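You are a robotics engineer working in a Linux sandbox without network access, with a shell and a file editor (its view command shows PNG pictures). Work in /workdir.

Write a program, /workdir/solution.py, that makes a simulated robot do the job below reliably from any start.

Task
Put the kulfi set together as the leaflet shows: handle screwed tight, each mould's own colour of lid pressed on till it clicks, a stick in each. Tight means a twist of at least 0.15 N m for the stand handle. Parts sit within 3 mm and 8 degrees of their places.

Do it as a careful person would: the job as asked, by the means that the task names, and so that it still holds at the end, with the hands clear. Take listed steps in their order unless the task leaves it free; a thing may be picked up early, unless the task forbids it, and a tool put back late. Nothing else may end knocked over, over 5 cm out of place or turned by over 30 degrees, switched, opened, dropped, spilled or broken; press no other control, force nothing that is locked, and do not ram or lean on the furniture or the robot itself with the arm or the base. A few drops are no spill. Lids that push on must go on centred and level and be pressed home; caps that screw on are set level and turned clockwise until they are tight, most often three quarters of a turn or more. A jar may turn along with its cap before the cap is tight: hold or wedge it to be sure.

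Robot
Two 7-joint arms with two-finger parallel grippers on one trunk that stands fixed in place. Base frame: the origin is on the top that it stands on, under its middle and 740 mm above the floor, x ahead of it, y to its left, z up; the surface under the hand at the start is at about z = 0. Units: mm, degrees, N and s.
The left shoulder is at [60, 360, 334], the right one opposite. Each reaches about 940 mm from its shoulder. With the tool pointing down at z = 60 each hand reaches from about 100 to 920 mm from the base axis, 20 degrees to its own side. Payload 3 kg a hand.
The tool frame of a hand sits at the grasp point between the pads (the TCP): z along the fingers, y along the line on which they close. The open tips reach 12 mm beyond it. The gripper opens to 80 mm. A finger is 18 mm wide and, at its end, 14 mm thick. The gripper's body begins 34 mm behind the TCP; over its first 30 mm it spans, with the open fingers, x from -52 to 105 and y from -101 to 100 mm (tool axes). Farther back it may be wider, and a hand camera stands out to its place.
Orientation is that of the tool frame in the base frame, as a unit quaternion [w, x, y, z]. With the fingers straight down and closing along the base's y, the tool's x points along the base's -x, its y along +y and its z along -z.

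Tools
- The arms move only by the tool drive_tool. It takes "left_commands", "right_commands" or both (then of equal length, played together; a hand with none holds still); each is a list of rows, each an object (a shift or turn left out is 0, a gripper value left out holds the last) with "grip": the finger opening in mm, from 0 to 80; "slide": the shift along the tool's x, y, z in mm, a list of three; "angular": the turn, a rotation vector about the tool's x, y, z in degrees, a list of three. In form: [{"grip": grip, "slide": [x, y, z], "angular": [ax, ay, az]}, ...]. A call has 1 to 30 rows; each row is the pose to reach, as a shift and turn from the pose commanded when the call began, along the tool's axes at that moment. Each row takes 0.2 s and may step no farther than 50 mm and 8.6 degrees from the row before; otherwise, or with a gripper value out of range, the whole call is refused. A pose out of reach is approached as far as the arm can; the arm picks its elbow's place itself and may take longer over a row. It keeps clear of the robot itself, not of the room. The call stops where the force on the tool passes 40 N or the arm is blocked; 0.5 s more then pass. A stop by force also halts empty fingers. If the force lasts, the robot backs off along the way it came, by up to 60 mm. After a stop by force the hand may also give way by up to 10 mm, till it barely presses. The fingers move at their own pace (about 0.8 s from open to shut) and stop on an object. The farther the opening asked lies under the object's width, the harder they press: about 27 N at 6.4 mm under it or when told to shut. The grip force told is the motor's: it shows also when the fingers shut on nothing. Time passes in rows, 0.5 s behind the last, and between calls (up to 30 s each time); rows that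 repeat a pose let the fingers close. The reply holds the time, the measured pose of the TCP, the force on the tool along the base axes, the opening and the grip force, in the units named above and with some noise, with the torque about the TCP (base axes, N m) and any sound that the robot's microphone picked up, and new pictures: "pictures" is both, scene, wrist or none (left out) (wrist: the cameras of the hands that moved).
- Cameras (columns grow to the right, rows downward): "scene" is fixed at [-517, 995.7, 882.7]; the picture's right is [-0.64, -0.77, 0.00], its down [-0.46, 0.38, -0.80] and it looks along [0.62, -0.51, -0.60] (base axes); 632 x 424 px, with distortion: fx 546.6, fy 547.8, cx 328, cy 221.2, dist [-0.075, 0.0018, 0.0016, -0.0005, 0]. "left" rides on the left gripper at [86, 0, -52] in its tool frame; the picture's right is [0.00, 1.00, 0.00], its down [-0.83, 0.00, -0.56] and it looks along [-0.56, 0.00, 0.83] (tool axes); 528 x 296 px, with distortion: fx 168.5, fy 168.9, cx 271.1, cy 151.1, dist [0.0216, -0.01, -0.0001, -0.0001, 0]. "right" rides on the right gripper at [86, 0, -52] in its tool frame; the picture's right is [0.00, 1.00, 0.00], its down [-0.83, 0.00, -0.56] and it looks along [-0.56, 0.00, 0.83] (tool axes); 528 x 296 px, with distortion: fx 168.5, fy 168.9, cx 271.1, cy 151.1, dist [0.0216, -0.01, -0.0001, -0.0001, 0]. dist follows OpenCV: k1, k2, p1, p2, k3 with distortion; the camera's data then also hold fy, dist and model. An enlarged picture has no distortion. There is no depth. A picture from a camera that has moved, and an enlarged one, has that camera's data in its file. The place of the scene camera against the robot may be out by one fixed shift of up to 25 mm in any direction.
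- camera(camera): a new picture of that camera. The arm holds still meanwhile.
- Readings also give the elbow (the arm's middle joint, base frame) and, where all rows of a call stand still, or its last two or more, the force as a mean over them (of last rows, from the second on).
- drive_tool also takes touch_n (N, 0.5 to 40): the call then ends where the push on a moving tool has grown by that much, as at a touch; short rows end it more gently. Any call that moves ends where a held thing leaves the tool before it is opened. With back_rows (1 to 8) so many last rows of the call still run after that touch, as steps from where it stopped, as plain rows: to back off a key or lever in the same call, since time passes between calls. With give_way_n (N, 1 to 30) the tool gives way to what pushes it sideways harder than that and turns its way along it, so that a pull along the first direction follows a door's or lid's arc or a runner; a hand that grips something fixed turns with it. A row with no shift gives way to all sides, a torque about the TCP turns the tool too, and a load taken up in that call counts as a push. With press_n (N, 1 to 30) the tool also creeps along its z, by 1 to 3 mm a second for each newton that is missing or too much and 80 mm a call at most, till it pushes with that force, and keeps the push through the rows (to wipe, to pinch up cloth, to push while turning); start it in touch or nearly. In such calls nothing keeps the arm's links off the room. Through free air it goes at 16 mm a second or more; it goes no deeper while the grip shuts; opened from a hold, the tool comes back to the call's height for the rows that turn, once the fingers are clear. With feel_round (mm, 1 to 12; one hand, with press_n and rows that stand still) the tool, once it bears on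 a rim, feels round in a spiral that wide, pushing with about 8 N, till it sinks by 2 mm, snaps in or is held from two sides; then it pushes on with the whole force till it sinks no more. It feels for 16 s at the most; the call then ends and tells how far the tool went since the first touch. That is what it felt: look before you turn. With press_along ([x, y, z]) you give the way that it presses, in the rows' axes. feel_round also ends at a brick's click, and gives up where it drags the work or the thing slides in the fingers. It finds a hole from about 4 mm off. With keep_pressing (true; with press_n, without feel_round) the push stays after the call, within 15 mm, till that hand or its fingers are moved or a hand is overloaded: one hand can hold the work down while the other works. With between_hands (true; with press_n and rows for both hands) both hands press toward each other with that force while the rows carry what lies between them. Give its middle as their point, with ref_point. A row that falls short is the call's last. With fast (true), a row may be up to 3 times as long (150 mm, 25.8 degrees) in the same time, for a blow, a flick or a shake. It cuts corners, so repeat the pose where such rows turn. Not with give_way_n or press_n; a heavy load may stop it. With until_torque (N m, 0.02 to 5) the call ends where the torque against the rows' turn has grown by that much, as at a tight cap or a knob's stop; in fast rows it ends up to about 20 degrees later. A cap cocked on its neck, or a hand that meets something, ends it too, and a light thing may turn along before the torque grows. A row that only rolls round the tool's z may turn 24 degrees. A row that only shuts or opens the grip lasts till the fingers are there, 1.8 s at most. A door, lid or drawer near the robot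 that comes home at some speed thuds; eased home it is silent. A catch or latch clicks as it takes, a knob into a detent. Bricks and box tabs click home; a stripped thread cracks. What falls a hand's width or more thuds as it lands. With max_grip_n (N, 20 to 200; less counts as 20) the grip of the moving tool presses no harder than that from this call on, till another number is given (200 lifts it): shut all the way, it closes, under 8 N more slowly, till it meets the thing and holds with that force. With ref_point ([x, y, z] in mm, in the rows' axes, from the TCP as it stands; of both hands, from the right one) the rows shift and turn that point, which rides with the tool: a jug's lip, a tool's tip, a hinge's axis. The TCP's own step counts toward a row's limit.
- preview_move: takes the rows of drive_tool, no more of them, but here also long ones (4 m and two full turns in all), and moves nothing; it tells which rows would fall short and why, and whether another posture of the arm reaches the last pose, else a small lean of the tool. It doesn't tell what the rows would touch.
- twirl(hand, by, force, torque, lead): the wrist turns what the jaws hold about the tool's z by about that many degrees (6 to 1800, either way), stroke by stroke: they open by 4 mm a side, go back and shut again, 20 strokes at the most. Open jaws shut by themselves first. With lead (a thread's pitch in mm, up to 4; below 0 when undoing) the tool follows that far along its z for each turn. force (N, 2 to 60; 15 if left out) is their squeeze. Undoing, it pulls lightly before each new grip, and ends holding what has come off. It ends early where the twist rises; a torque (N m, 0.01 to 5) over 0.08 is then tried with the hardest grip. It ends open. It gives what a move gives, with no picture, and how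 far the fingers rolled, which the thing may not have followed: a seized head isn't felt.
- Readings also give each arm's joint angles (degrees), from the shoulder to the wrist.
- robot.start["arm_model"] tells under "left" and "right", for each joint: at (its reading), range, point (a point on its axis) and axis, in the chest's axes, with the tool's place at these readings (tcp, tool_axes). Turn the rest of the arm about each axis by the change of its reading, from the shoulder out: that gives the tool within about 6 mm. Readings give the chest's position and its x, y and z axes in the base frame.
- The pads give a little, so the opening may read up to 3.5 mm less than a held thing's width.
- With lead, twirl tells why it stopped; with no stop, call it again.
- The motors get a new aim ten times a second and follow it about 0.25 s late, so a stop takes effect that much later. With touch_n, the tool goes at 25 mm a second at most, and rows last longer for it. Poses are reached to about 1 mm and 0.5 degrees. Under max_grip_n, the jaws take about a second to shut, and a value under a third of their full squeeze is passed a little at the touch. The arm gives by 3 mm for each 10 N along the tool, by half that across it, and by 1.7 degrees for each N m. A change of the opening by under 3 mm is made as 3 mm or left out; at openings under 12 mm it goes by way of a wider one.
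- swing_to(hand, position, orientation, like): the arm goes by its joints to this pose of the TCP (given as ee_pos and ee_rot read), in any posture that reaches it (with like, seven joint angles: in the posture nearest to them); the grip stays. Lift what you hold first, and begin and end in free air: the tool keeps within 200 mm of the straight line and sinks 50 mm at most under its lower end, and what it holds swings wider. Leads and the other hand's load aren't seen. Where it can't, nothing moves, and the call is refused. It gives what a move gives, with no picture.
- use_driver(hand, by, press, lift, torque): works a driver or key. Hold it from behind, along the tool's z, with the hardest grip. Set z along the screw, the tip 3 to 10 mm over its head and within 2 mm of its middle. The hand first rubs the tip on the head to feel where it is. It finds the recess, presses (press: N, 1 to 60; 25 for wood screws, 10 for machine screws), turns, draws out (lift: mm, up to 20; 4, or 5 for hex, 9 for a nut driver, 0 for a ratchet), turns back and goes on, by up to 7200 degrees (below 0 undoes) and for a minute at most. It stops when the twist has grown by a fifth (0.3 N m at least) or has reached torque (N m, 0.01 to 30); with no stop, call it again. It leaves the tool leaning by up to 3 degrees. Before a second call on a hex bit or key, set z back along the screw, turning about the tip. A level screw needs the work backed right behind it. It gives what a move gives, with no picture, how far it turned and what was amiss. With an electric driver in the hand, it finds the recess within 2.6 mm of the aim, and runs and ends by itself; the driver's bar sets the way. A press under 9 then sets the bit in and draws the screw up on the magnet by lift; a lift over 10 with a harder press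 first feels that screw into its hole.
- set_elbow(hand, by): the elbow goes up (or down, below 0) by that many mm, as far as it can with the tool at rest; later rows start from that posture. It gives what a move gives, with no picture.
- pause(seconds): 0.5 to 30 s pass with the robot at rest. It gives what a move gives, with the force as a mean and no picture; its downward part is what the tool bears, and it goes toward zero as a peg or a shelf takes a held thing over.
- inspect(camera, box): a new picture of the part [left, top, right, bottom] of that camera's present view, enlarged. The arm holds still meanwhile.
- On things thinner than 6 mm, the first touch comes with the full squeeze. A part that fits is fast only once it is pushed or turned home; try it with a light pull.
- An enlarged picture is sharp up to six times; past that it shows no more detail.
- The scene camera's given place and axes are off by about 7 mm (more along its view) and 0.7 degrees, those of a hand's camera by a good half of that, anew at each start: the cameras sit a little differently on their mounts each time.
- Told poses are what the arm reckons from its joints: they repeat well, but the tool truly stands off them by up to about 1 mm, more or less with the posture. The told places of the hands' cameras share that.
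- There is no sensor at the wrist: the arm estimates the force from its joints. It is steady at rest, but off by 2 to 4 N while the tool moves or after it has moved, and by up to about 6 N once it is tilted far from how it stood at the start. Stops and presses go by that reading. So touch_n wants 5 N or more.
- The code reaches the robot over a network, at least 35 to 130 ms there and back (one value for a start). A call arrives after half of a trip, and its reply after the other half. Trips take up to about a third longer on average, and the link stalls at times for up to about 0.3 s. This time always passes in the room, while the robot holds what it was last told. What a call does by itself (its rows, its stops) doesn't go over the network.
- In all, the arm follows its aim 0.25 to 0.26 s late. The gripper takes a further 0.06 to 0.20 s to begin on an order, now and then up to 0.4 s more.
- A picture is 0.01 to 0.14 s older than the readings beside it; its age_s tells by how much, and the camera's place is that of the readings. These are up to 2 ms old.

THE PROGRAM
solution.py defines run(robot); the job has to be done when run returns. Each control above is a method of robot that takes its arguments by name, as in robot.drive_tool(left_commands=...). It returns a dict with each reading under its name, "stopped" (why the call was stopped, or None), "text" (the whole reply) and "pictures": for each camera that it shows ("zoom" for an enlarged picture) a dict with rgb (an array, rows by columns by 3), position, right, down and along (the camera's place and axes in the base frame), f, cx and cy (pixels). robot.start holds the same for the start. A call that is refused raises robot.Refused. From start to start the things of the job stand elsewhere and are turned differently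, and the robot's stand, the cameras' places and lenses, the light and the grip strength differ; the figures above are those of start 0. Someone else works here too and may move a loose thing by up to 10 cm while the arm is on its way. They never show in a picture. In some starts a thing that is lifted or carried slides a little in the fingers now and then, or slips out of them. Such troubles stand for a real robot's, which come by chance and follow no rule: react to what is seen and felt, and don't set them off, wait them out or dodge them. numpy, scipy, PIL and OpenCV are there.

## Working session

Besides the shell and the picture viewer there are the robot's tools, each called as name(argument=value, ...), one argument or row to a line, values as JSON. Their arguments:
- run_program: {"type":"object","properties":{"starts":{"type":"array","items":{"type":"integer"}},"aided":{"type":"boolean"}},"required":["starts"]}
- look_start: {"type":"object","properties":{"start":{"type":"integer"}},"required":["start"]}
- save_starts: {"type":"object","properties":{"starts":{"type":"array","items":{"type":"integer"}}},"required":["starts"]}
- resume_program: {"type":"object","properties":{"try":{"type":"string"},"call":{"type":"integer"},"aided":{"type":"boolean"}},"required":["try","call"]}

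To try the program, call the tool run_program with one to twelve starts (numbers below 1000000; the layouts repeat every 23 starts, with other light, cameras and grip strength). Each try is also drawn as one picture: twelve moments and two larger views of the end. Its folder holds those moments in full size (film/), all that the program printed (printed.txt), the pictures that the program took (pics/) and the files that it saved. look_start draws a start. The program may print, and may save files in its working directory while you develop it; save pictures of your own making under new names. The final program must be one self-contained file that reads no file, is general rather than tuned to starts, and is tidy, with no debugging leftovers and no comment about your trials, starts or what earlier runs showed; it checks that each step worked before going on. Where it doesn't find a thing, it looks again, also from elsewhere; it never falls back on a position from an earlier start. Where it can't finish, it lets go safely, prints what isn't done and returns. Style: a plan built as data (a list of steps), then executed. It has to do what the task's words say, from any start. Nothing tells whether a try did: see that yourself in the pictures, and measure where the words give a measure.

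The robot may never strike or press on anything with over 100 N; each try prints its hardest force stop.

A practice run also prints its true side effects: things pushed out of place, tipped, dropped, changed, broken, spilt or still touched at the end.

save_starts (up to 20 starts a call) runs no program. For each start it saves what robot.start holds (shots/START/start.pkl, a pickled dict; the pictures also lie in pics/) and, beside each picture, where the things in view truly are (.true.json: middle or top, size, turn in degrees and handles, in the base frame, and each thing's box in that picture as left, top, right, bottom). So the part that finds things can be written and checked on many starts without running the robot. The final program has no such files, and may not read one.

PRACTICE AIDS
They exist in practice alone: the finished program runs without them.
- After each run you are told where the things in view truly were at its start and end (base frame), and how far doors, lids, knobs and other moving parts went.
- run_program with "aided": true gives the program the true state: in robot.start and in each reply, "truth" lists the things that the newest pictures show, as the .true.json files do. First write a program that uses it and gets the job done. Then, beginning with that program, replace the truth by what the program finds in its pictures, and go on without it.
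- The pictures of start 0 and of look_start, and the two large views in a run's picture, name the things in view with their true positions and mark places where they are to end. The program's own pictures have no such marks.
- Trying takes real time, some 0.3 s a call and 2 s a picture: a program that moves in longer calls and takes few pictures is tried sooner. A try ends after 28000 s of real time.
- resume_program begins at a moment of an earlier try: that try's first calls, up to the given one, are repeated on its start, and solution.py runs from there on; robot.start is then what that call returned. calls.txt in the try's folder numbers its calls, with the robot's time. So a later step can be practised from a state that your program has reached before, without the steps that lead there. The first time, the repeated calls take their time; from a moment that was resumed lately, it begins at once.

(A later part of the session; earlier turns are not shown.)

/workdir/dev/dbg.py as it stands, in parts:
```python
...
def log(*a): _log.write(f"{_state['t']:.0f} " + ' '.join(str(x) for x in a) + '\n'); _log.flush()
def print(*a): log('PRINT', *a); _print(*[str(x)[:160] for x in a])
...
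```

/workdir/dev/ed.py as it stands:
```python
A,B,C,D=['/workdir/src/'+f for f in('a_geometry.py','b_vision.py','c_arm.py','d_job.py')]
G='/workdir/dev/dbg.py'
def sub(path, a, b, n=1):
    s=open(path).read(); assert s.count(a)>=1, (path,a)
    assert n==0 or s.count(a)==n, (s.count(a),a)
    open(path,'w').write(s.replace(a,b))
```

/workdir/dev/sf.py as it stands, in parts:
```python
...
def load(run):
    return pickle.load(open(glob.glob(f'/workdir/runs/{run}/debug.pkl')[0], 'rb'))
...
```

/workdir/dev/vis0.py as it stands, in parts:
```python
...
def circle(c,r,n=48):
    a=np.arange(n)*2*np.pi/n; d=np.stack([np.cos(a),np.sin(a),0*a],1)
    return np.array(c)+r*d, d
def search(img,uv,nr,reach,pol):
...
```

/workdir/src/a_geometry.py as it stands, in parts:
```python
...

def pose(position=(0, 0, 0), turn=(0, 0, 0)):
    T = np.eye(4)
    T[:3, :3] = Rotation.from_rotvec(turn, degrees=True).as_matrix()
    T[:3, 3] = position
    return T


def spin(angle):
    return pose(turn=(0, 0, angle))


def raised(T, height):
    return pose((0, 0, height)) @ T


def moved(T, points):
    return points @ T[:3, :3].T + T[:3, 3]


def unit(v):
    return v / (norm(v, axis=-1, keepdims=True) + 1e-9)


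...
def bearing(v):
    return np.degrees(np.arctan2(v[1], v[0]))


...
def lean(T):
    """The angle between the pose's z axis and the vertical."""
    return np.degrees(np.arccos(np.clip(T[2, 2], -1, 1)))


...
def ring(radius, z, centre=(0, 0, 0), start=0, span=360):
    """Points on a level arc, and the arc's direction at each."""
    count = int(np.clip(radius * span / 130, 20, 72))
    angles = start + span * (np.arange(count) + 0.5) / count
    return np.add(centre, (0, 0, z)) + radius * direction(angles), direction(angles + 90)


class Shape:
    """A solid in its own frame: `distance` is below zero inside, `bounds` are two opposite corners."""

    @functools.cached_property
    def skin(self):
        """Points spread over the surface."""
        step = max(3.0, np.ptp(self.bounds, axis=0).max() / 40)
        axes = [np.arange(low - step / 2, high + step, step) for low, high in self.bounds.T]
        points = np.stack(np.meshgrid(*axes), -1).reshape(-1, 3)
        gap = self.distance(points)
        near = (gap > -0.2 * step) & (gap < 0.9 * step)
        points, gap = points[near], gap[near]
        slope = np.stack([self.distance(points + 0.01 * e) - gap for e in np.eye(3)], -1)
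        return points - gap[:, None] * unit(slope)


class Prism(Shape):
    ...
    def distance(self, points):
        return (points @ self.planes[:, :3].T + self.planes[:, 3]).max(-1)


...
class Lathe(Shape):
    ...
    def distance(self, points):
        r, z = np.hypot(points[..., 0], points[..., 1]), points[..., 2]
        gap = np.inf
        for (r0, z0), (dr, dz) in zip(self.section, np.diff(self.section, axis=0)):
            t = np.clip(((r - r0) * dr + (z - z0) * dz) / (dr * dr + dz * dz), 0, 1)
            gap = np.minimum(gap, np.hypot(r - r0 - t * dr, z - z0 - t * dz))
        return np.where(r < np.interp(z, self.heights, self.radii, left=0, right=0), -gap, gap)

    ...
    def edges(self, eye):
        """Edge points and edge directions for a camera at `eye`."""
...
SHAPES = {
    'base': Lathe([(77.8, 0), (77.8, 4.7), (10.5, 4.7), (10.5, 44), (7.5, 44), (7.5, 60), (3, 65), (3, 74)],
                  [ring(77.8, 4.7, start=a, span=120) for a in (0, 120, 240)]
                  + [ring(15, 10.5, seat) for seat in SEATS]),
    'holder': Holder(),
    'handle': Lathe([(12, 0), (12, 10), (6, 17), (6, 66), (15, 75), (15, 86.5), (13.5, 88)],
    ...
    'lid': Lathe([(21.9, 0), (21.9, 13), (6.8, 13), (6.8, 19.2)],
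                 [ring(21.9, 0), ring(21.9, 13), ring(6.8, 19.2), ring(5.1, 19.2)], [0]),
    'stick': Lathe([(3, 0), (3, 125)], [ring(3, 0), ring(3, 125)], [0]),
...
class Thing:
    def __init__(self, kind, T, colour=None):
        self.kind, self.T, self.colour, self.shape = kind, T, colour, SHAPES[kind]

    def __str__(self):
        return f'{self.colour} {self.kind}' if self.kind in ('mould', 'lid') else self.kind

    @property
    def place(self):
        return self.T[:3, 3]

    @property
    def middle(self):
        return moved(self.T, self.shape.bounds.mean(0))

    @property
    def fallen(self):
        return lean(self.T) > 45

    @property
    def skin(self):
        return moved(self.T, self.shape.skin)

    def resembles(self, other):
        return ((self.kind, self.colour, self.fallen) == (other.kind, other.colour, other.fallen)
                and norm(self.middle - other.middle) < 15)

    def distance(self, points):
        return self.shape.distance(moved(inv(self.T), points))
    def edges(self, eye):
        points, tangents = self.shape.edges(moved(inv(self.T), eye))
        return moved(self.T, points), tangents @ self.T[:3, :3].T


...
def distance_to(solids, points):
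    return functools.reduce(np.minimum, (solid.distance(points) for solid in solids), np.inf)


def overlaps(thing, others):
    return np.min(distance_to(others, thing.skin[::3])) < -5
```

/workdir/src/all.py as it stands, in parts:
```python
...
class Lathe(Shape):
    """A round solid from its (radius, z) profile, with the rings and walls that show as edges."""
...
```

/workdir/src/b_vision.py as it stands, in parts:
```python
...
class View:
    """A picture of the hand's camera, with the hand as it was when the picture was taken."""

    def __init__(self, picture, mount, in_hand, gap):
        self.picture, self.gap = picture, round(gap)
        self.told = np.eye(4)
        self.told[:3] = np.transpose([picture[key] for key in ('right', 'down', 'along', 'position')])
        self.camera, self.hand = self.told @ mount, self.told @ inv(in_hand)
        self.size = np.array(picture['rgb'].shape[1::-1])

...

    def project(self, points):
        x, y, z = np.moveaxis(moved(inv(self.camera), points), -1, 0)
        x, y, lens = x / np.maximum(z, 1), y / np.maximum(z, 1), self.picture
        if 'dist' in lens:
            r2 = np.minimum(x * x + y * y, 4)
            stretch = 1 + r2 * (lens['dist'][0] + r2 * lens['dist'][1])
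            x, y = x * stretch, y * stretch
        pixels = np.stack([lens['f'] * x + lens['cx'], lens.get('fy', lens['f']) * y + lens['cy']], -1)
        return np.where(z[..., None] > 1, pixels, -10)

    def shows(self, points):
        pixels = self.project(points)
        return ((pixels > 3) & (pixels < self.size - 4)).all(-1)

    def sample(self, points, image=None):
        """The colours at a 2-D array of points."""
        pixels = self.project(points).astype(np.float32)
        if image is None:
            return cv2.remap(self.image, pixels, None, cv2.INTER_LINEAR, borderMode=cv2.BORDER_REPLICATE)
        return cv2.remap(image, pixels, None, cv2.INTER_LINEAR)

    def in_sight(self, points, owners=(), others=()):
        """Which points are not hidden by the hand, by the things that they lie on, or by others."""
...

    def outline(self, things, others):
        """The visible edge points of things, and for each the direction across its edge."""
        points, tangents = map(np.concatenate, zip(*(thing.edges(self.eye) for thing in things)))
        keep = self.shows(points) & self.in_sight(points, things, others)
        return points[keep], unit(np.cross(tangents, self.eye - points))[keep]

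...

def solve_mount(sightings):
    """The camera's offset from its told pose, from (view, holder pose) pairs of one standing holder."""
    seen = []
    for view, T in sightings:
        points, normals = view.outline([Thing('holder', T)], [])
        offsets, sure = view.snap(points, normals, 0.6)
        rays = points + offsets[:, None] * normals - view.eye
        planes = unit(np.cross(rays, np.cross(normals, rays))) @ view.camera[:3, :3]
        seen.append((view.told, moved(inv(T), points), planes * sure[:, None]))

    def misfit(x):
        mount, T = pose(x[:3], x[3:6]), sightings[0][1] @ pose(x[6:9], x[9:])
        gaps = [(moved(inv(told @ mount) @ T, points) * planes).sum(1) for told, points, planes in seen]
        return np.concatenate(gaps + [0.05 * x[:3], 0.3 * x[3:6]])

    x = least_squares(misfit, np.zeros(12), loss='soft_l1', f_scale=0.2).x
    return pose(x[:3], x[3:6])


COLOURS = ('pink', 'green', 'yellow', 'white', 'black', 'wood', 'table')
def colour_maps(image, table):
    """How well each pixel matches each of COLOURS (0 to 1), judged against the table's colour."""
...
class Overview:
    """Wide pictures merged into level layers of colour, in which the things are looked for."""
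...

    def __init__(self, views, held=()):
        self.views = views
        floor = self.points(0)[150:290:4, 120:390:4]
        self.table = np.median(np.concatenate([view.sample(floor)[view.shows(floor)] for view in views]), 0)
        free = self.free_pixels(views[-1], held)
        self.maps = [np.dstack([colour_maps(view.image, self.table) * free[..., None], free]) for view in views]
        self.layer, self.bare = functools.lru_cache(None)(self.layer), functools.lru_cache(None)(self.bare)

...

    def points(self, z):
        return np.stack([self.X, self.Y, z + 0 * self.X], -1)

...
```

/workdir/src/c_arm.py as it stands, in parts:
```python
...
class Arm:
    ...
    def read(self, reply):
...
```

View /workdir/v/a.png

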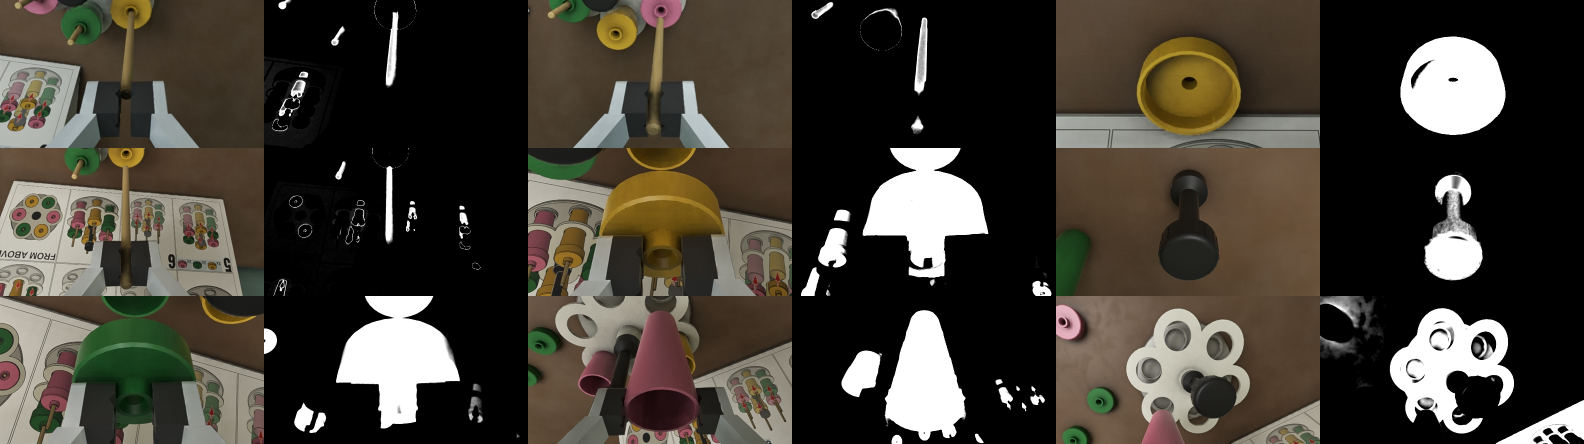

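```bash
cd /workdir && mkdir -p old && cp src/*.py old/ && cat > /tmp/e.py <<'E'
import sys; sys.path.insert(0,'/workdir/dev')
from ed import *
sub(A, '''def pose(position=(0, 0, 0), turn=(0, 0, 0)):
    T = np.eye(4)
    T[:3, :3] = Rotation.from_rotvec(turn, degrees=True).as_matrix()
    T[:3, 3] = position
    return T


def spin(angle):
    return pose(turn=(0, 0, angle))


def raised(T, height):
    return pose((0, 0, height)) @ T


def moved(T, points):
    return points @ T[:3, :3].T + T[:3, 3]
''', '''UP = np.array([0.0, 0.0, 1.0])


def pose(position=(0, 0, 0), turn=(0, 0, 0)):
    """One pose, or a stack of poses if the arguments are stacks; the helpers below take either."""
    position, turn = np.broadcast_arrays(position, turn)
    T = np.zeros(position.shape[:-1] + (4, 4))
    T[..., :3, :3] = Rotation.from_rotvec(turn.astype(float), degrees=True).as_matrix()
    T[..., :3, 3], T[..., 3, 3] = position, 1
    return T


def spin(angle):
    return pose(turn=np.multiply.outer(angle, UP))


def raised(T, height):
    return pose(np.multiply.outer(height, UP)) @ T


def moved(T, points):
    return points @ T[..., :3, :3].swapaxes(-1, -2) + (T[:3, 3] if T.ndim == 2 else T[:, None, :3, 3])
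''')
sub(A, "np.arctan2(v[1], v[0])", "np.arctan2(v[..., 1], v[..., 0])")
sub(A, '''    @functools.cached_property
    def skin(self):
        """Points spread over the surface."""
        step = max(3.0, np.ptp(self.bounds, axis=0).max() / 40)
        axes = [np.arange(low - step / 2, high + step, step) for low, high in self.bounds.T]
        points = np.stack(np.meshgrid(*axes), -1).reshape(-1, 3)
        gap = self.distance(points)
        near = (gap > -0.2 * step) & (gap < 0.9 * step)
        points, gap = points[near], gap[near]
        slope = np.stack([self.distance(points + 0.01 * e) - gap for e in np.eye(3)], -1)
        return points - gap[:, None] * unit(slope)
''', '''    def outward(self, points):
        return unit(np.stack([self.distance(points + e) - self.distance(points - e) for e in 0.01 * np.eye(3)], -1))

    @functools.cached_property
    def skin(self):
        """Points about 3 mm apart on the surface, in no order."""
        axes = [np.arange(low - 1.4, high + 3, 3) for low, high in self.bounds.T]
        points = np.stack(np.meshgrid(*axes), -1).reshape(-1, 3)
        points = points[abs(self.distance(points) - 1) < 1.7]
        for _ in range(3):
            points = points - self.distance(points)[:, None] * self.outward(points)
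        return np.random.default_rng(0).permutation(points)
''')
sub(A, '''    @functools.cached_property
    def lying(self):
        """The pose on its side, with its middle over the origin and its top end towards x."""
        slope = np.degrees(np.arctan2(self.radius - self.radii[0], self.heights[self.radii.argmax()]))
        return pose((-self.height / 2, 0, self.radii[0]), (0, 90 - slope, 0))
''', '''    @functools.cached_property
    def stances(self):
        """How it can rest over the origin: upright, on its side with its top towards x, and upside down."""
        slope = np.degrees(np.arctan2(self.radius - self.radii[0], self.heights[self.radii.argmax()]))
        return [pose(), pose((-self.height / 2, 0, self.radii[0]), (0, 90 - slope, 0)),
                pose(self.height * UP, (0, 180, 0))]
''')
sub(A, "[ring(21.9, 0), ring(21.9, 13), ring(6.8, 19.2), ring(5.1, 19.2)], [0]),", "[ring(21.9, 0), ring(19.4, 0), ring(21.9, 13), ring(6.8, 19.2), ring(5.1, 19.2)], [0]),")
sub(A, '''    @property
    def fallen(self):
        return lean(self.T) > 45
''', '''    @property
    def top(self):
        return moved(self.T, self.shape.height * UP)

    @property
    def heading(self):
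        """The bearing of its x axis or, if it lies on its side, of its top end."""
        return bearing(self.T[:3, 2 if 45 < lean(self.T) < 135 else 0])

    @property
    def stands(self):
        """Whether it is upright on the table or in the block."""
        return lean(self.T) < 6 and self.place[2] < 7
''')
sub(A, '''        return ((self.kind, self.colour, self.fallen) == (other.kind, other.colour, other.fallen)
                and norm(self.middle - other.middle) < 15)
''', '''        return (self.kind, self.colour) == (other.kind, other.colour) and norm(self.middle - other.middle) < 15
''')
sub(A, '''def overlaps(thing, others):
    return np.min(distance_to(others, thing.skin[::3])) < -5
''', '''def overlaps(thing, others):
    return np.min(distance_to(others, thing.skin[:300])) < -5


def rest_on_table(thing):
    """If the thing is seen very nearly in one of its stances on the table, take it to be exactly so."""
    for stance in thing.shape.stances:
        turned = Thing(thing.kind, spin(thing.heading - Thing(thing.kind, stance).heading) @ stance)
        shift = thing.middle - turned.middle
        if abs(lean(stance) - lean(thing.T)) < 230 / max(thing.shape.height, 30) and abs(shift[2]) < 2.5:
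            thing.T = pose(shift * (1, 1, 0)) @ turned.T
''')

# ---- vision
sub(B, '''    def __init__(self, picture, mount, in_hand, gap):
        self.picture, self.gap = picture, round(gap)
''', '''    def __init__(self, picture, mount, in_hand, gap, table=None):
        self.picture, self.gap, self.table = picture, round(gap), table
''')
sub(B, '''    @property
    def eye(self):''', '''    @functools.cached_property
    def colours(self):
        return colour_maps(self.image, self.table)

    @functools.cached_property
    def free(self):
        """The part of the picture that the hand leaves free."""
        u, v = np.meshgrid(*(np.arange(4, side, 8) for side in self.size))
        free = self.in_sight(self.eye + 240 * self.rays(u.ravel(), v.ravel())).reshape(u.shape)
        return cv2.resize(cv2.erode(free.astype(np.float32), None), self.size.tolist())

    @property
    def eye(self):''')
sub(B, '''    def project(self, points):''', '''    def rays(self, u, v):
        lens = self.picture
        return unit(np.stack([u - lens['cx'], v - lens['cy'], lens['f'] + 0 * u], -1)) @ self.camera[:3, :3].T

    def project(self, points):''')
sub(B, '''    def sample(self, points, image=None):
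        """The colours at a 2-D array of points."""
        pixels = self.project(points).astype(np.float32)
        if image is None:
            return cv2.remap(self.image, pixels, None, cv2.INTER_LINEAR, borderMode=cv2.BORDER_REPLICATE)
        return cv2.remap(image, pixels, None, cv2.INTER_LINEAR)
''', '''    def sample(self, points, image, border=cv2.BORDER_CONSTANT):
        """The image's values at a 2-D array of points."""
        return cv2.remap(image, self.project(points).astype(np.float32), None, cv2.INTER_LINEAR, borderMode=border)

    def tinted(self, points, colour):
        """The picture's colours at the points, and a weight that is 1 where they match the given one."""
        image = np.dstack([self.image, self.colours[..., COLOURS.index(colour)]])
        values = self.sample(points, image, cv2.BORDER_REPLICATE)
        return values[..., :3], 0.3 + 0.7 * values[..., 3]
''')
s=open(B).read()
i=s.index('    def outline(self'); j=s.index('def solve_mount')
s=s[:i]+'''    def outline(self, thing, others):
        """The visible edge points of a thing, and for each the direction across its edge."""
        points, tangents = thing.edges(self.eye)
        keep = self.shows(points) & self.in_sight(points, [thing], others)
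        return points[keep], unit(np.cross(tangents, self.eye - points))[keep]

    def contrast(self, points, normals, colour):
        """How much of an edge of that colour the picture has at each point (0 to 1)."""
        (left, left_weight), (right, right_weight) = (self.tinted(points + s * normals, colour) for s in (-0.9, 0.9))
        difference = norm(left - right, axis=-1)
        return difference / (difference + 15) * np.maximum(left_weight, right_weight)

    def snap(self, points, normals, colour, reach):
        """How far along each normal the picture has its edge, and how sure that is (0 to 1)."""
        step = 0.1
        offsets = np.arange(-reach - 1, reach + 1.01, step)
        colours, weights = self.tinted(points[:, None] + offsets[:, None] * normals[:, None], colour)
        slope = norm(gaussian_filter1d(colours, 0.25 / step, axis=1, order=1), axis=2) / step
        peak = slope[:, 10:-10].argmax(1) + 10
        before, top, after = (slope[np.arange(len(peak)), peak + k] for k in (-1, 0, 1))
        fraction = np.clip((before - after) / np.minimum(before - 2 * top + after, -1e-6) / 2, -1, 1)
        faint = 6 if colour == 'black' else 12
        sure = top ** 2 / (top ** 2 + faint ** 2) * (top >= np.maximum(before, after)) * weights.max(1)
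        return offsets[peak] + step * fraction, sure


def fit(views, thing, others, frame, search, spread):
    """The pose near the thing's at which its edges lie on the pictures', led by the share of edges that do.

    `search` and `spread` each hold three shifts along and three turns about the axes of `frame`:
    how far to search, and how far the thing is likely to be off.
    """
    def outlines(by):
        trial = Thing(thing.kind, frame @ pose(by[:3], by[3:]) @ inv(frame) @ thing.T)
        found = [(view, *view.outline(trial, others)) for view in views]
        return trial.T, [outline for outline in found if len(outline[1]) >= 12]

    def in_frame(found):
        _, points, normals = zip(*found)
        return moved(inv(frame), np.concatenate(points)), np.concatenate(normals) @ frame[:3, :3]

    _, seen = outlines(np.zeros(6))
    if not seen:
        return 0.0, thing.T
    levers = [1, 1, 1] + [np.radians(norm(np.cross(e, in_frame(seen)[0]), axis=1).max()) for e in np.eye(3)]
    ranges = [np.linspace(-s, s, 2 * int(np.ceil(s * lever / 1.5)) + 1) for s, lever in zip(search, levers)]
    trials = np.array(list(itertools.product(*ranges)))
    scores = []
    for batch in np.array_split(trials, len(trials) // 2000 + 1):
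        shifts, score = frame @ pose(batch[:, :3], batch[:, 3:]) @ inv(frame), 0
        for view, points, normals in seen:
            few = slice(None, None, len(points) // 150 + 1)
            score += view.contrast(moved(shifts, points[few]), normals[few], thing.colour).mean(1) / len(seen)
        scores.append(score)
    doubt = 0.004 * norm(trials / spread, axis=1)
    by = trials[(np.concatenate(scores) - doubt).argmax()]

    for reach in (1.2, 0.8, 0.6):
        _, seen = outlines(by)
        if not seen:
            return 0.0, thing.T
        offsets, sure = np.hstack([view.snap(points, normals, thing.colour, reach) for view, points, normals in seen])
        points, normals = in_frame(seen)
        slopes = np.c_[normals, np.radians(np.cross(points - by[:3], normals))]
        stiffness, change = 1 / np.square(spread), np.zeros(6)
        for _ in range(6):
            misfit = offsets - slopes @ change
            weights = sure / (1 + (misfit / (reach / 3)) ** 2) * 600 / len(points)
            change = np.linalg.solve(slopes.T * weights @ slopes + np.diag(stiffness),
                                     slopes.T * weights @ offsets - stiffness * by)
        by = by + change
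    quality = (sure * (abs(offsets - slopes @ change) < 0.35)).mean()
    return quality, frame @ pose(by[:3], by[3:]) @ inv(frame) @ thing.T


'''+s[j:]
open(B,'w').write(s)
sub(B, '''view.outline([Thing('holder', T)], [])
        offsets, sure = view.snap(points, normals, 0.6)''', '''view.outline(Thing('holder', T), [])
        offsets, sure = view.snap(points, normals, 'white', 0.6)''')
s=open(B).read()
i=s.index('    def __init__(self, views, held=()):'); j=s.index('    def points(self, z):')
s=s[:i]+'''    def __init__(self, views):
        self.views = views
        floor = self.points(0)[150:290:4, 120:390:4]
        self.table = np.median(np.concatenate([view.sample(floor, view.image)[view.shows(floor)] for view in views]), 0)
        for view in views:
            view.table = self.table
        self.maps = [np.dstack([view.colours * view.free[..., None], view.free]) for view in views]
        self.layer, self.bare = functools.lru_cache(None)(self.layer), functools.lru_cache(None)(self.bare)

'''+s[j:]
s+='''

class Hunt:
    """Looks for a part in any pose: the one in which its colour fills its outline in all views, and no more."""

    def __init__(self, kind, colour, views, others):
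        self.kind, self.colour, self.others = kind, colour, others
        self.random, shape = np.random.default_rng(0), SHAPES[kind]
        self.centre, skin = pose(shape.bounds.mean(0)), shape.skin[:60]
        probes = np.concatenate([skin + depth * shape.outward(skin) for depth in (-1.5, 3)])
        self.probes = moved(inv(self.centre), probes)
        self.evidence = [self.weigh(view) for view in views]

    def weigh(self, view):
        """For each pixel: how far off the known things are, the match of colour, the way to unexplained colour."""
        depth, explained = np.full(view.size[::-1], 2000, np.float32), np.zeros(view.size[::-1], np.float32)
        for thing in self.others:
            skin = thing.skin[view.shows(thing.skin)]
            u, v = view.project(skin).round().astype(int).T
            np.minimum.at(depth, (v, u), norm(skin - view.eye, axis=1).astype(np.float32))
            if thing.colour in (self.colour, None):
                explained[v, u] = 1
        scale = view.picture['f'] / view.eye[2]
        depth = cv2.erode(depth, None, iterations=int(np.ceil(1.3 * scale))) * (view.free > 0.5)
        explained = cv2.dilate(explained, None, iterations=int(np.ceil(3 * scale))) + (view.free < 0.5)
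        match = view.colours[..., COLOURS.index(self.colour)] * np.where(explained, 0.7, 1)
        way = cv2.distanceTransform((match < 0.75).astype(np.uint8), cv2.DIST_L2, 3) / scale
        return view, np.dstack([depth, match, way]).astype(np.float32)

    def scores(self, frames, blur):
        points, total = moved(frames, self.probes), 0
        for view, maps in self.evidence:
            depth, match, way = np.moveaxis(view.sample(points, maps), -1, 0)
            match = np.maximum(match, np.exp(-way / blur))
            inside, around = np.split(np.where(norm(points - view.eye, axis=-1) > depth + 4, 0.6, match), 2, axis=1)
            total += 2 * inside.mean(1) - around.mean(1)
        return total / len(self.evidence) + 0.03 * np.minimum(points[:, :60, 2].min(1), 0)

    def seeds(self, count, allowed):
        """Frames turned any way, on the rays through unexplained colour; half of them near the table."""
        places = []
        for view, maps in self.evidence:
            v, u = np.nonzero(maps[..., 1] > 0.75)
            if len(u):
                rays = view.rays(*self.random.choice(np.c_[u, v], 4 * count).T)
                heights = self.random.uniform(0, self.random.choice((22, 150), len(rays)))
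                points = view.eye + rays * ((heights - view.eye[2]) / np.minimum(rays[:, 2], -0.1))[:, None]
                places += list(points[allowed(points)][:count // len(self.evidence)])
        places = np.reshape(places, (-1, 3))
        return pose(places, Rotation.random(len(places), self.random).as_rotvec(degrees=True))

    def guesses(self, allowed):
        """The few poses that fit best, as things, from places for which `allowed` holds."""
        frames = self.seeds(5000, allowed)
        if not len(frames):
            return []
        scores, lever = self.scores(frames, 10), np.radians(norm(self.probes, axis=1).max())
        for k, step in enumerate(np.geomspace(14, 0.6, 20)):
            frames = frames[np.argsort(-scores)[:max(24, 120 - 12 * k)]]
            noise = step * self.random.normal(size=(24, 6)) * self.random.random((24, 1))
            noise[0] = 0
            trials = frames[:, None] @ pose(noise[:, :3], noise[:, 3:] / lever)
            scores = self.scores(trials.reshape(-1, 4, 4), 0.7 * step).reshape(len(frames), -1)
            frames, scores = trials[np.arange(len(frames)), scores.argmax(1)], scores.max(1)
        found = []
        for k in np.argsort(-scores):
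            thing = Thing(self.kind, frames[k] @ inv(self.centre), self.colour)
            alike = any(thing.resembles(other) and lean(inv(other.T) @ thing.T) < 20 for other in found)
            if scores[k] > max(0.72, scores.max() - 0.2) and not alike and not overlaps(thing, self.others):
                found.append(thing)
        return found[:4]
'''
open(B,'w').write(s)
sub(G, "", "") if 0 else None
E
python3 /tmp/e.py && cat > dev/refit.py <<'E'
"""refit.py kind runs... : redo stored fits with the present code; compare with the truth in the log"""
import sys, re, pickle, glob, time, numpy as np
exec(open('/workdir/src/a_geometry.py').read() + open('/workdir/src/b_vision.py').read())
np.set_printoptions(precision=1, suppress=True, linewidth=200)
def cases(run):
    D = pickle.load(open(f'/workdir/runs/{run}/debug.pkl', 'rb')); S = D['stocks'][0]
    table = Overview([View(p, S['mount'], S['in_hand'], g) for p, g in S['views']]).table
    for l in open(f'/workdir/runs/{run}/log.txt'):
        m = re.search(r'fit(\d+) .*?(?:\| err \[(.*?)\] tilt (\d+).*)?$', l)
        if not m: continue
        f = D['fits'][int(m[1])]; kind, T, colour = f['things'][0]
        if not colour: continue
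        v = View(f['picture'], np.eye(4), np.eye(4), f['gap'], table); v.camera, v.hand = f['camera'], f['hand']
        truth = Thing(kind, f['after'][0]).middle - np.array(m[2].split(), float) if m[2] else None
        held = norm(f['frame'][:3, 3] - v.hand[:3, 3]) < 1
        yield int(m[1]), f, v, Thing(kind, T, colour), [Thing(k, T) for k, T in f['others']], truth, held
if __name__ == '__main__':
    R = {}
    for run in sys.argv[2:]:
        for k, f, v, th, others, truth, held in cases(run):
            if sys.argv[1] not in ('all', th.kind): continue
            t = time.time(); q, T = fit([v], th, others, f['frame'], f['search'], f['spread']); t = time.time() - t
            e0 = e1 = np.full(3, np.nan)
            if truth is not None: e0, e1 = Thing(th.kind, f['after'][0]).middle - truth, Thing(th.kind, T).middle - truth
            R.setdefault((th.kind, held), []).append([f['q'], q, norm(e0[:2]), norm(e1[:2]), t])
            if norm(T[:3, 3] - f['after'][0][:3, 3]) > 1.5 or q < 0.4: print(run, k, th, 'held' * held, f"q {f['q']:.2f}->{q:.2f}", e0, e1, f'lean {lean(T):.1f}')
    np.set_printoptions(precision=2)
    for k, r in R.items(): print(k, len(r), 'median', np.nanmedian(r, 0), 'min q', np.min(r, 0)[:2], 'max err', np.nanmax(r, 0)[2:4])
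E
time python3 dev/refit.py all 020_start5 020_start1 020_start3 2>&1 | tail -60
```

```text
Traceback (most recent call last):
  File "/workdir/dev/refit.py", line 26, in <module>
    if norm(T[:3, 3] - f['after'][0][:3, 3]) > 1.5 or q < 0.4: print(run, k, th, 'held' * held, f"q {f['q']:.2f}->{q:.2f}", e0, e1, f'lean {lean(T):.1f}')
                                                                                 ~~~~~~~^~~~~~
TypeError: can't multiply sequence by non-int of type 'numpy.bool'
real	0m6.364s
user	0m6.027s
sys	0m0.388s
```

```bash
cd /workdir && sed -i "s/held = norm(f\['frame'\]\[:3, 3\] - v.hand\[:3, 3\]) < 1/held = bool(norm(f['frame'][:3, 3] - v.hand[:3, 3]) < 1)/" dev/refit.py && time python3 dev/refit.py all 020_start5 020_start1 020_start3 2>&1 | tail -60
```

```text
020_start1 101 stick held q 0.61->0.41 [-3.2  0.1 15.9] [ 0.7  0.3 19.6] lean 4.3
020_start1 103 stick held q 0.46->0.53 [-6.4  0.2  3.1] [1.  0.7 3.9] lean 2.3
020_start1 105 stick held q 0.61->0.59 [0.1 0.2 7.4] [0.2 0.2 5.9] lean 5.2
020_start1 107 stick held q 0.57->0.38 [-4.3  0.   2.3] [6.2 0.7 8.3] lean 5.1
020_start1 109 stick held q 0.64->0.60 [0.7 0.7 2.6] [0.5 0.7 4.8] lean 4.5
020_start1 111 stick held q 0.62->0.38 [-2.9  0.1 -2.7] [7.6 0.7 2.2] lean 4.9
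020_start1 113 stick held q 0.69->0.70 [2.1 0.7 0.9] [ 2.2  0.7 -1.5] lean 4.2
020_start1 118 stick held q 0.72->0.85 [-3.3 -3.2 -0.3] [-0.8  1.  -2.5] lean 1.1
020_start1 122 stick held q 0.77->0.88 [-1.9 -2.8  0. ] [-0.2  0.8 -0.8] lean 0.0
020_start1 148 stick  q 0.93->0.64 [-2.9 -1.5 -0.8] [-5.6 -4.8 -0.4] lean 90.2
020_start3 15 handle  q 0.29->0.25 [0.2 1.5 0.3] [0.2 1.7 0.1] lean 0.0
020_start3 18 handle held q 0.48->0.43 [-1.   1.   1.2] [ 0.2  4.2 -0.5] lean 2.1
020_start3 19 handle  q 0.37->0.37 [-0.4  1.   0.6] [-0.   2.2  0. ] lean 0.0
020_start3 84 green lid held q 0.08->0.04 [nan nan nan] [nan nan nan] lean 0.1
020_start3 85 green lid held q 0.17->0.06 [nan nan nan] [nan nan nan] lean 7.4
020_start3 86 green lid held q 0.08->0.05 [nan nan nan] [nan nan nan] lean 0.3
020_start3 87 green lid held q 0.15->0.03 [nan nan nan] [nan nan nan] lean 9.7
020_start3 88 green lid held q 0.07->0.06 [nan nan nan] [nan nan nan] lean 0.1
020_start3 89 green lid held q 0.17->0.04 [nan nan nan] [nan nan nan] lean 8.7
020_start3 90 green lid held q 0.04->0.05 [nan nan nan] [nan nan nan] lean 0.4
020_start3 91 green lid held q 0.21->0.05 [nan nan nan] [nan nan nan] lean 21.2
020_start3 92 green lid held q 0.00->0.01 [nan nan nan] [nan nan nan] lean 0.2
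020_start3 93 green lid held q 0.26->0.04 [nan nan nan] [nan nan nan] lean 21.6
020_start3 94 green lid held q 0.04->0.04 [nan nan nan] [nan nan nan] lean 0.4
020_start3 95 green lid held q 0.06->0.03 [nan nan nan] [nan nan nan] lean 12.1
020_start3 96 green lid held q 0.01->0.01 [nan nan nan] [nan nan nan] lean 0.2
020_start3 97 green lid held q 0.20->0.05 [nan nan nan] [nan nan nan] lean 21.5
020_start3 98 green lid held q 0.04->0.04 [nan nan nan] [nan nan nan] lean 0.2
020_start3 99 green lid held q 0.22->0.03 [nan nan nan] [nan nan nan] lean 17.9
020_start3 100 green lid held q 0.00->0.01 [nan nan nan] [nan nan nan] lean 0.2
020_start3 101 green lid held q 0.15->0.04 [nan nan nan] [nan nan nan] lean 21.4
020_start3 102 green lid held q 0.04->0.05 [nan nan nan] [nan nan nan] lean 0.4
020_start3 103 green lid held q 0.19->0.06 [nan nan nan] [nan nan nan] lean 21.9
020_start3 104 green lid held q 0.00->0.01 [nan nan nan] [nan nan nan] lean 0.2
020_start3 105 green lid held q 0.17->0.04 [nan nan nan] [nan nan nan] lean 21.0
020_start3 106 green lid held q 0.04->0.04 [nan nan nan] [nan nan nan] lean 0.5
020_start3 107 green lid held q 0.13->0.05 [nan nan nan] [nan nan nan] lean 19.5
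020_start3 108 green lid held q 0.01->0.01 [nan nan nan] [nan nan nan] lean 0.2
020_start3 109 green lid held q 0.19->0.03 [nan nan nan] [nan nan nan] lean 21.0
020_start3 110 green lid held q 0.02->0.05 [nan nan nan] [nan nan nan] lean 0.1
020_start3 111 green lid held q 0.15->0.07 [nan nan nan] [nan nan nan] lean 22.4
020_start3 112 green lid held q 0.00->0.01 [nan nan nan] [nan nan nan] lean 0.1
020_start3 113 green lid held q 0.15->0.04 [nan nan nan] [nan nan nan] lean 20.5
020_start3 114 green lid held q 0.04->0.03 [nan nan nan] [nan nan nan] lean 0.2
020_start3 115 green lid held q 0.16->0.04 [nan nan nan] [nan nan nan] lean 13.6
020_start3 116 green lid held q 0.04->0.01 [nan nan nan] [nan nan nan] lean 0.1
020_start3 117 green lid held q 0.15->0.04 [nan nan nan] [nan nan nan] lean 21.2
020_start3 118 green lid held q 0.06->0.03 [nan nan nan] [nan nan nan] lean 0.2
020_start3 119 green lid held q 0.18->0.03 [nan nan nan] [nan nan nan] lean 11.6
('holder', False) 83 median [0.87 0.87 1.   1.   0.28] min q [0.77 0.61] max err [5.73 5.73]
('base', False) 12 median [0.84 0.84 1.03 1.03 0.35] min q [0.7  0.69] max err [1.66 1.65]
('holder', True) 3 median [0.89 0.88 0.81 0.82 0.37] min q [0.89 0.86] max err [1.32 1.32]
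('handle', False) 8 median [0.42 0.4  1.01 1.05 0.06] min q [0.29 0.25] max err [1.56 2.22]
('handle', True) 10 median [0.64 0.65 1.15 1.19 0.06] min q [0.48 0.43] max err [1.52 4.15]
('mould', False) 60 median [0.84 0.81 0.98 1.04 0.09] min q [0.66 0.62] max err [2.42 2.42]
('mould', True) 16 median [0.69 0.65 1.02 1.12 0.1 ] min q [0.48 0.6 ] max err [1.89 1.83]
('lid', False) 62 median [0.78 0.76 1.01 1.01 0.09] min q [0.12 0.11] max err [1.7 1.7]
('lid', True) 51 median [0.16 0.05 0.64 0.64 0.08] min q [0.   0.01] max err [0.98 0.98]
('stick', False) 25 median [0.85 0.8  0.92 0.98 0.06] min q [0.69 0.54] max err [3.26 7.37]
('stick', True) 18 median [0.71 0.61 1.5  1.2  0.06] min q [0.46 0.38] max err [6.4  7.63]
real	0m55.145s
user	0m54.282s
sys	0m1.495s
```

```bash
cd /workdir && cat > v/h1.py <<'E'
import sys; sys.path.insert(0,'/workdir/dev')
from refit import *
ims=[]
want={'020_start3':[15,16,18,19,20],'020_start5':[16,17,18],'020_start1':[15,16]}
for run,ks in want.items():
    for k,f,v,th,others,truth,held in cases(run):
        if k in ks and th.kind=='handle':
            T=f['after'][0].copy()
            if not held and truth is not None: T[2,3]=0
            th.T=T; p,n=v.outline(th,[]); uv=v.project(th.skin); lo=np.maximum(uv.min(0)-12,0).astype(int); hi=(uv.max(0)+12).astype(int)
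            im=(255*(v.picture['rgb'][...,::-1]/160.).clip(0,1)**0.7).astype(np.uint8)[lo[1]:hi[1],lo[0]:hi[0]]
            sc=520/im.shape[0]; im=cv2.resize(im,None,fx=sc,fy=sc,interpolation=cv2.INTER_CUBIC)
            for u in v.project(p): cv2.circle(im,tuple(((u-lo+.5)*sc).round().astype(int)),1,(0,255,0),-1)
            cv2.putText(im,f'{run[-1]}:{k}',(3,14),0,.5,(0,0,255)); ims.append(im)
cv2.imwrite('v/a.png',np.hstack([i[:520] for i in ims[:6]]))
E
python3 v/h1.py
```

```text
(no output)
```

View /workdir/v/a.png

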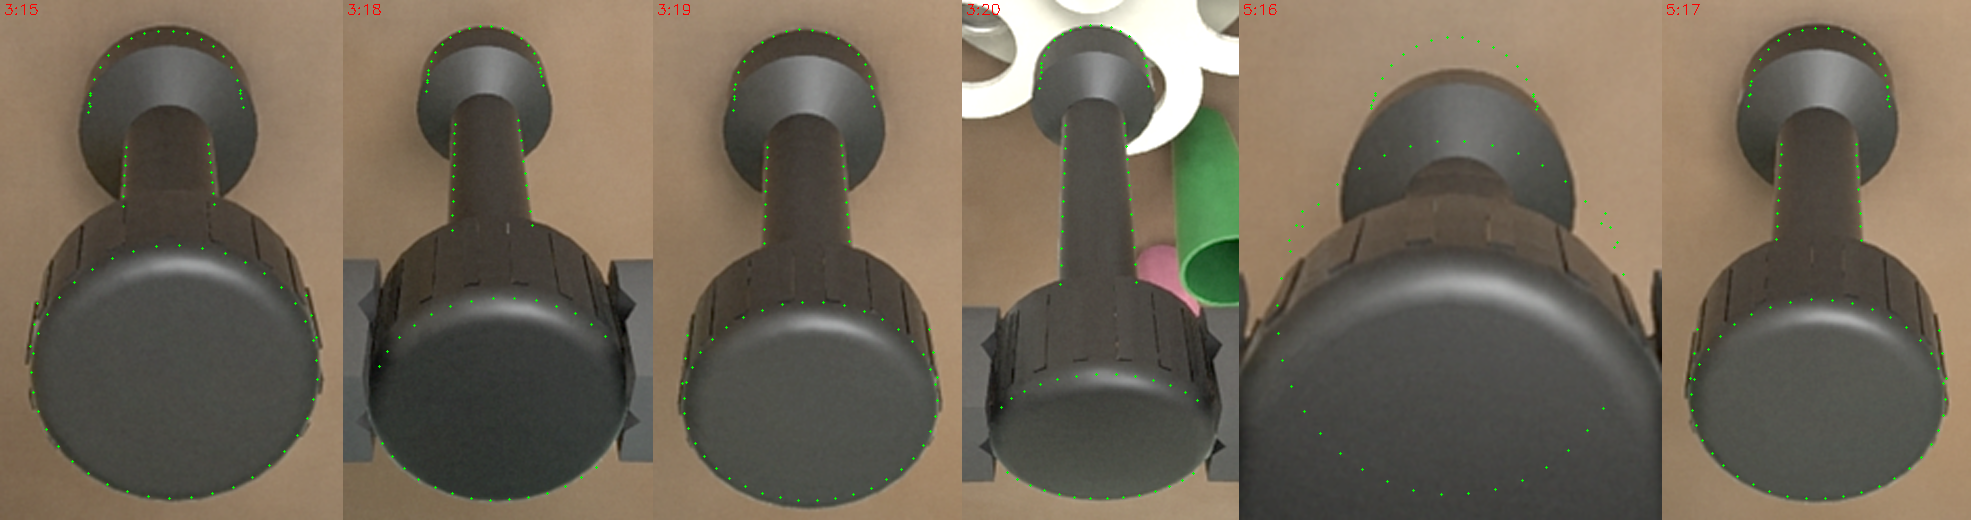

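```bash
cd /workdir && cat > v/h2.py <<'E'
import sys; sys.path.insert(0,'/workdir/dev')
from refit import *
C=[c for run in ('020_start3','020_start5','020_start1','020_start19') for c in cases(run) if c[3].kind=='handle']
print(len(C))
def model(p):
    r1,h1,rs,h2,rk,hk,rt,ht=p
    return Lathe([(r1,0),(r1,h1),(rs,h2),(rs,hk-5),(rk,hk),(rk,86),(13.3,88)],[ring(r1,0.1),ring(r1,h1),ring(rk,hk),ring(rt,ht)],[0,2,4])
def score(p,show=False):
    SHAPES['handle']=model(p); qs=[]
    for k,f,v,th,others,truth,held in C:
        t=Thing('handle',th.T if show else f['after'][0],'black')
        q,T=fit([v],t,[],f['frame'],f['search'] if show else (1.5,1.5,1.5*held,0,0,0),f['spread']); qs.append(q)
        if show: print(k,held,round(q,2),None if truth is None else Thing('handle',T).middle-truth,round(lean(T),1))
    return np.mean(qs)
p=np.array([13,10,6.5,17,15,72,14.6,87.]); best=score(p); print(best)
for steps in ([.3,1,.2,0,.3,1.5,.3,.6],[.15,.5,.1,0,.15,.7,.15,.3]):
    for i,s in enumerate(steps):
        for sg in (1,-1):
            while s:
                q=p.copy(); q[i]+=sg*s; v=score(q)
                if v>best+0.002: p,best=q,v
                else: break
    print(p.tolist(),best)
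score(p,True)
E
time python3 v/h2.py
```

```text
22
0.49938048022833353
[13.600000000000001, 11.0, 6.1, 17.0, 15.0, 72.0, 14.6, 87.0] 0.6691128579915172
[13.600000000000001, 11.0, 6.1, 17.0, 15.0, 72.0, 14.6, 87.0] 0.6691128579915172
15 False 0.52 [ 0.3  2.5 -0.1] 0.0
17 False 0.34 [-0.1  0.7  1.4] 0.6
18 True 0.58 [-0.5  2.4  0.7] 0.6
19 False 0.53 [ 0.1  2.9 -0.2] 0.0
20 True 0.8 [0.5 1.3 1.2] 0.3
22 True 0.79 [0.3 0.9 0.9] 0.5
24 True 0.77 [0.  1.1 1.9] 0.9
26 True 0.76 [0.7 1.1 1.7] 1.0
28 True 0.79 [0.3 0.8 1.5] 0.9
15 False 0.58 [0.7 1.2 0. ] 0.0
16 False 0.64 [ 0.5  0.7 -0.5] 0.5
17 False 0.55 [ 1.3  1.4 -0.1] 0.0
18 True 0.78 [1.6 1.1 1.4] 0.1
15 False 0.71 [-0.2  0.9 -0. ] 0.0
16 True 0.7 [-0.3  1.2 -0.8] 0.4
17 False 0.54 [-0.6  0.7 -0.2] 0.0
18 True 0.79 [-0.3  1.2  0.6] 0.6
20 True 0.82 [ 0.1  1.2 -0.2] 0.5
13 False 0.65 [-0.8 -1.   0.4] 0.0
14 True 0.86 [-1.3 -0.5 -0. ] 0.4
15 False 0.46 [-0.3 -0.6 -0.2] 0.0
16 True 0.75 [-0.8 -0.2 -0.2] 0.5
real	0m41.358s
user	0m40.808s
sys	0m0.455s
```

```bash
cd /workdir && cat > v/h2.py <<'E'
import sys; sys.path.insert(0,'/workdir/dev')
from refit import *
C=[c for run in ('020_start3','020_start5','020_start1','020_start19') for c in cases(run) if c[3].kind=='handle']
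def model(p):
    r0,r1,h1,rs,h2,rk,hk,rt,ht=p
    return Lathe([(r0,0),(r1,h1),(rs,h2),(rs,hk-5),(rk,hk),(rk,86),(13.3,88)],[ring(r0,0.1),ring(r1,h1),ring(rk,hk),ring(rt,ht)],[0,2,4])
def score(p,show=False):
    SHAPES['handle']=model(p); qs=[]
    for k,f,v,th,others,truth,held in C:
        t=Thing('handle',th.T if show else f['after'][0],'black')
        q,T=fit([v],t,[],f['frame'],f['search'] if show else (1.5,1.5,1.5*held,0,0,0),f['spread']); qs.append(q)
        if show: print(k,held,round(q,2),None if truth is None else Thing('handle',T).middle-truth,round(lean(T),1))
    return np.mean(qs)
p=np.array([12.5,13.3,10,6.3,17,15,72,14.6,87.]); best=score(p); print(best)
for steps in ([.4,.3,1,.2,0,.3,1.5,.3,.6],[.4,.3,1,.2,0,.3,1.5,.3,.6],[.2,.15,.5,.1,0,.15,.7,.15,.3]):
    for i,s in enumerate(steps):
        for sg in (1,-1):
            while s:
                q=p.copy(); q[i]+=sg*s; v=score(q)
                if v>best+0.002: p,best=q,v
                else: break
    print(p.round(2).tolist(),best)
score(p,True)
E
time python3 v/h2.py
```

```text
0.48097805431358404
[13.7, 13.6, 11.0, 6.1, 17.0, 15.0, 72.0, 14.6, 87.0] 0.6648698064198517
[13.7, 13.6, 11.0, 6.1, 17.0, 15.0, 72.0, 14.6, 87.0] 0.6648698064198517
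[13.5, 13.6, 11.5, 6.1, 17.0, 15.0, 72.7, 14.6, 87.0] 0.6753968607259339
15 False 0.53 [ 0.3  2.4 -0.1] 0.0
17 False 0.37 [-0.1  0.7  1.4] 0.6
18 True 0.58 [-0.6  2.1  1. ] 0.7
19 False 0.54 [ 0.   2.7 -0.1] 0.0
20 True 0.79 [0.4 0.8 1.3] 0.6
22 True 0.77 [0.2 0.4 1.1] 0.6
24 True 0.76 [-0.1  0.6  2.1] 1.0
26 True 0.76 [0.6 0.7 1.9] 1.0
28 True 0.78 [0.1 0.3 1.7] 0.9
15 False 0.58 [0.7 1.1 0.1] 0.0
16 False 0.67 [ 0.5  0.6 -0.2] 0.5
17 False 0.55 [ 1.2  1.2 -0.1] 0.0
18 True 0.78 [1.2 0.8 1.6] 0.3
15 False 0.71 [-0.2  0.8  0. ] 0.0
16 True 0.69 [-0.1  1.9 -2.7] 0.5
17 False 0.57 [-0.7  0.5 -0.3] 0.0
18 True 0.78 [-0.5  0.7  0.9] 0.7
20 True 0.78 [-0.1  0.6  0.1] 0.7
13 False 0.67 [-0.8 -1.   0.4] 0.0
14 True 0.84 [-1.1 -0.7 -0.1] 0.7
15 False 0.54 [-0.5 -0.6 -0.4] 0.0
16 True 0.78 [-1.2 -0.3 -0.1] 0.7
real	1m6.270s
user	1m5.528s
sys	0m0.462s
```

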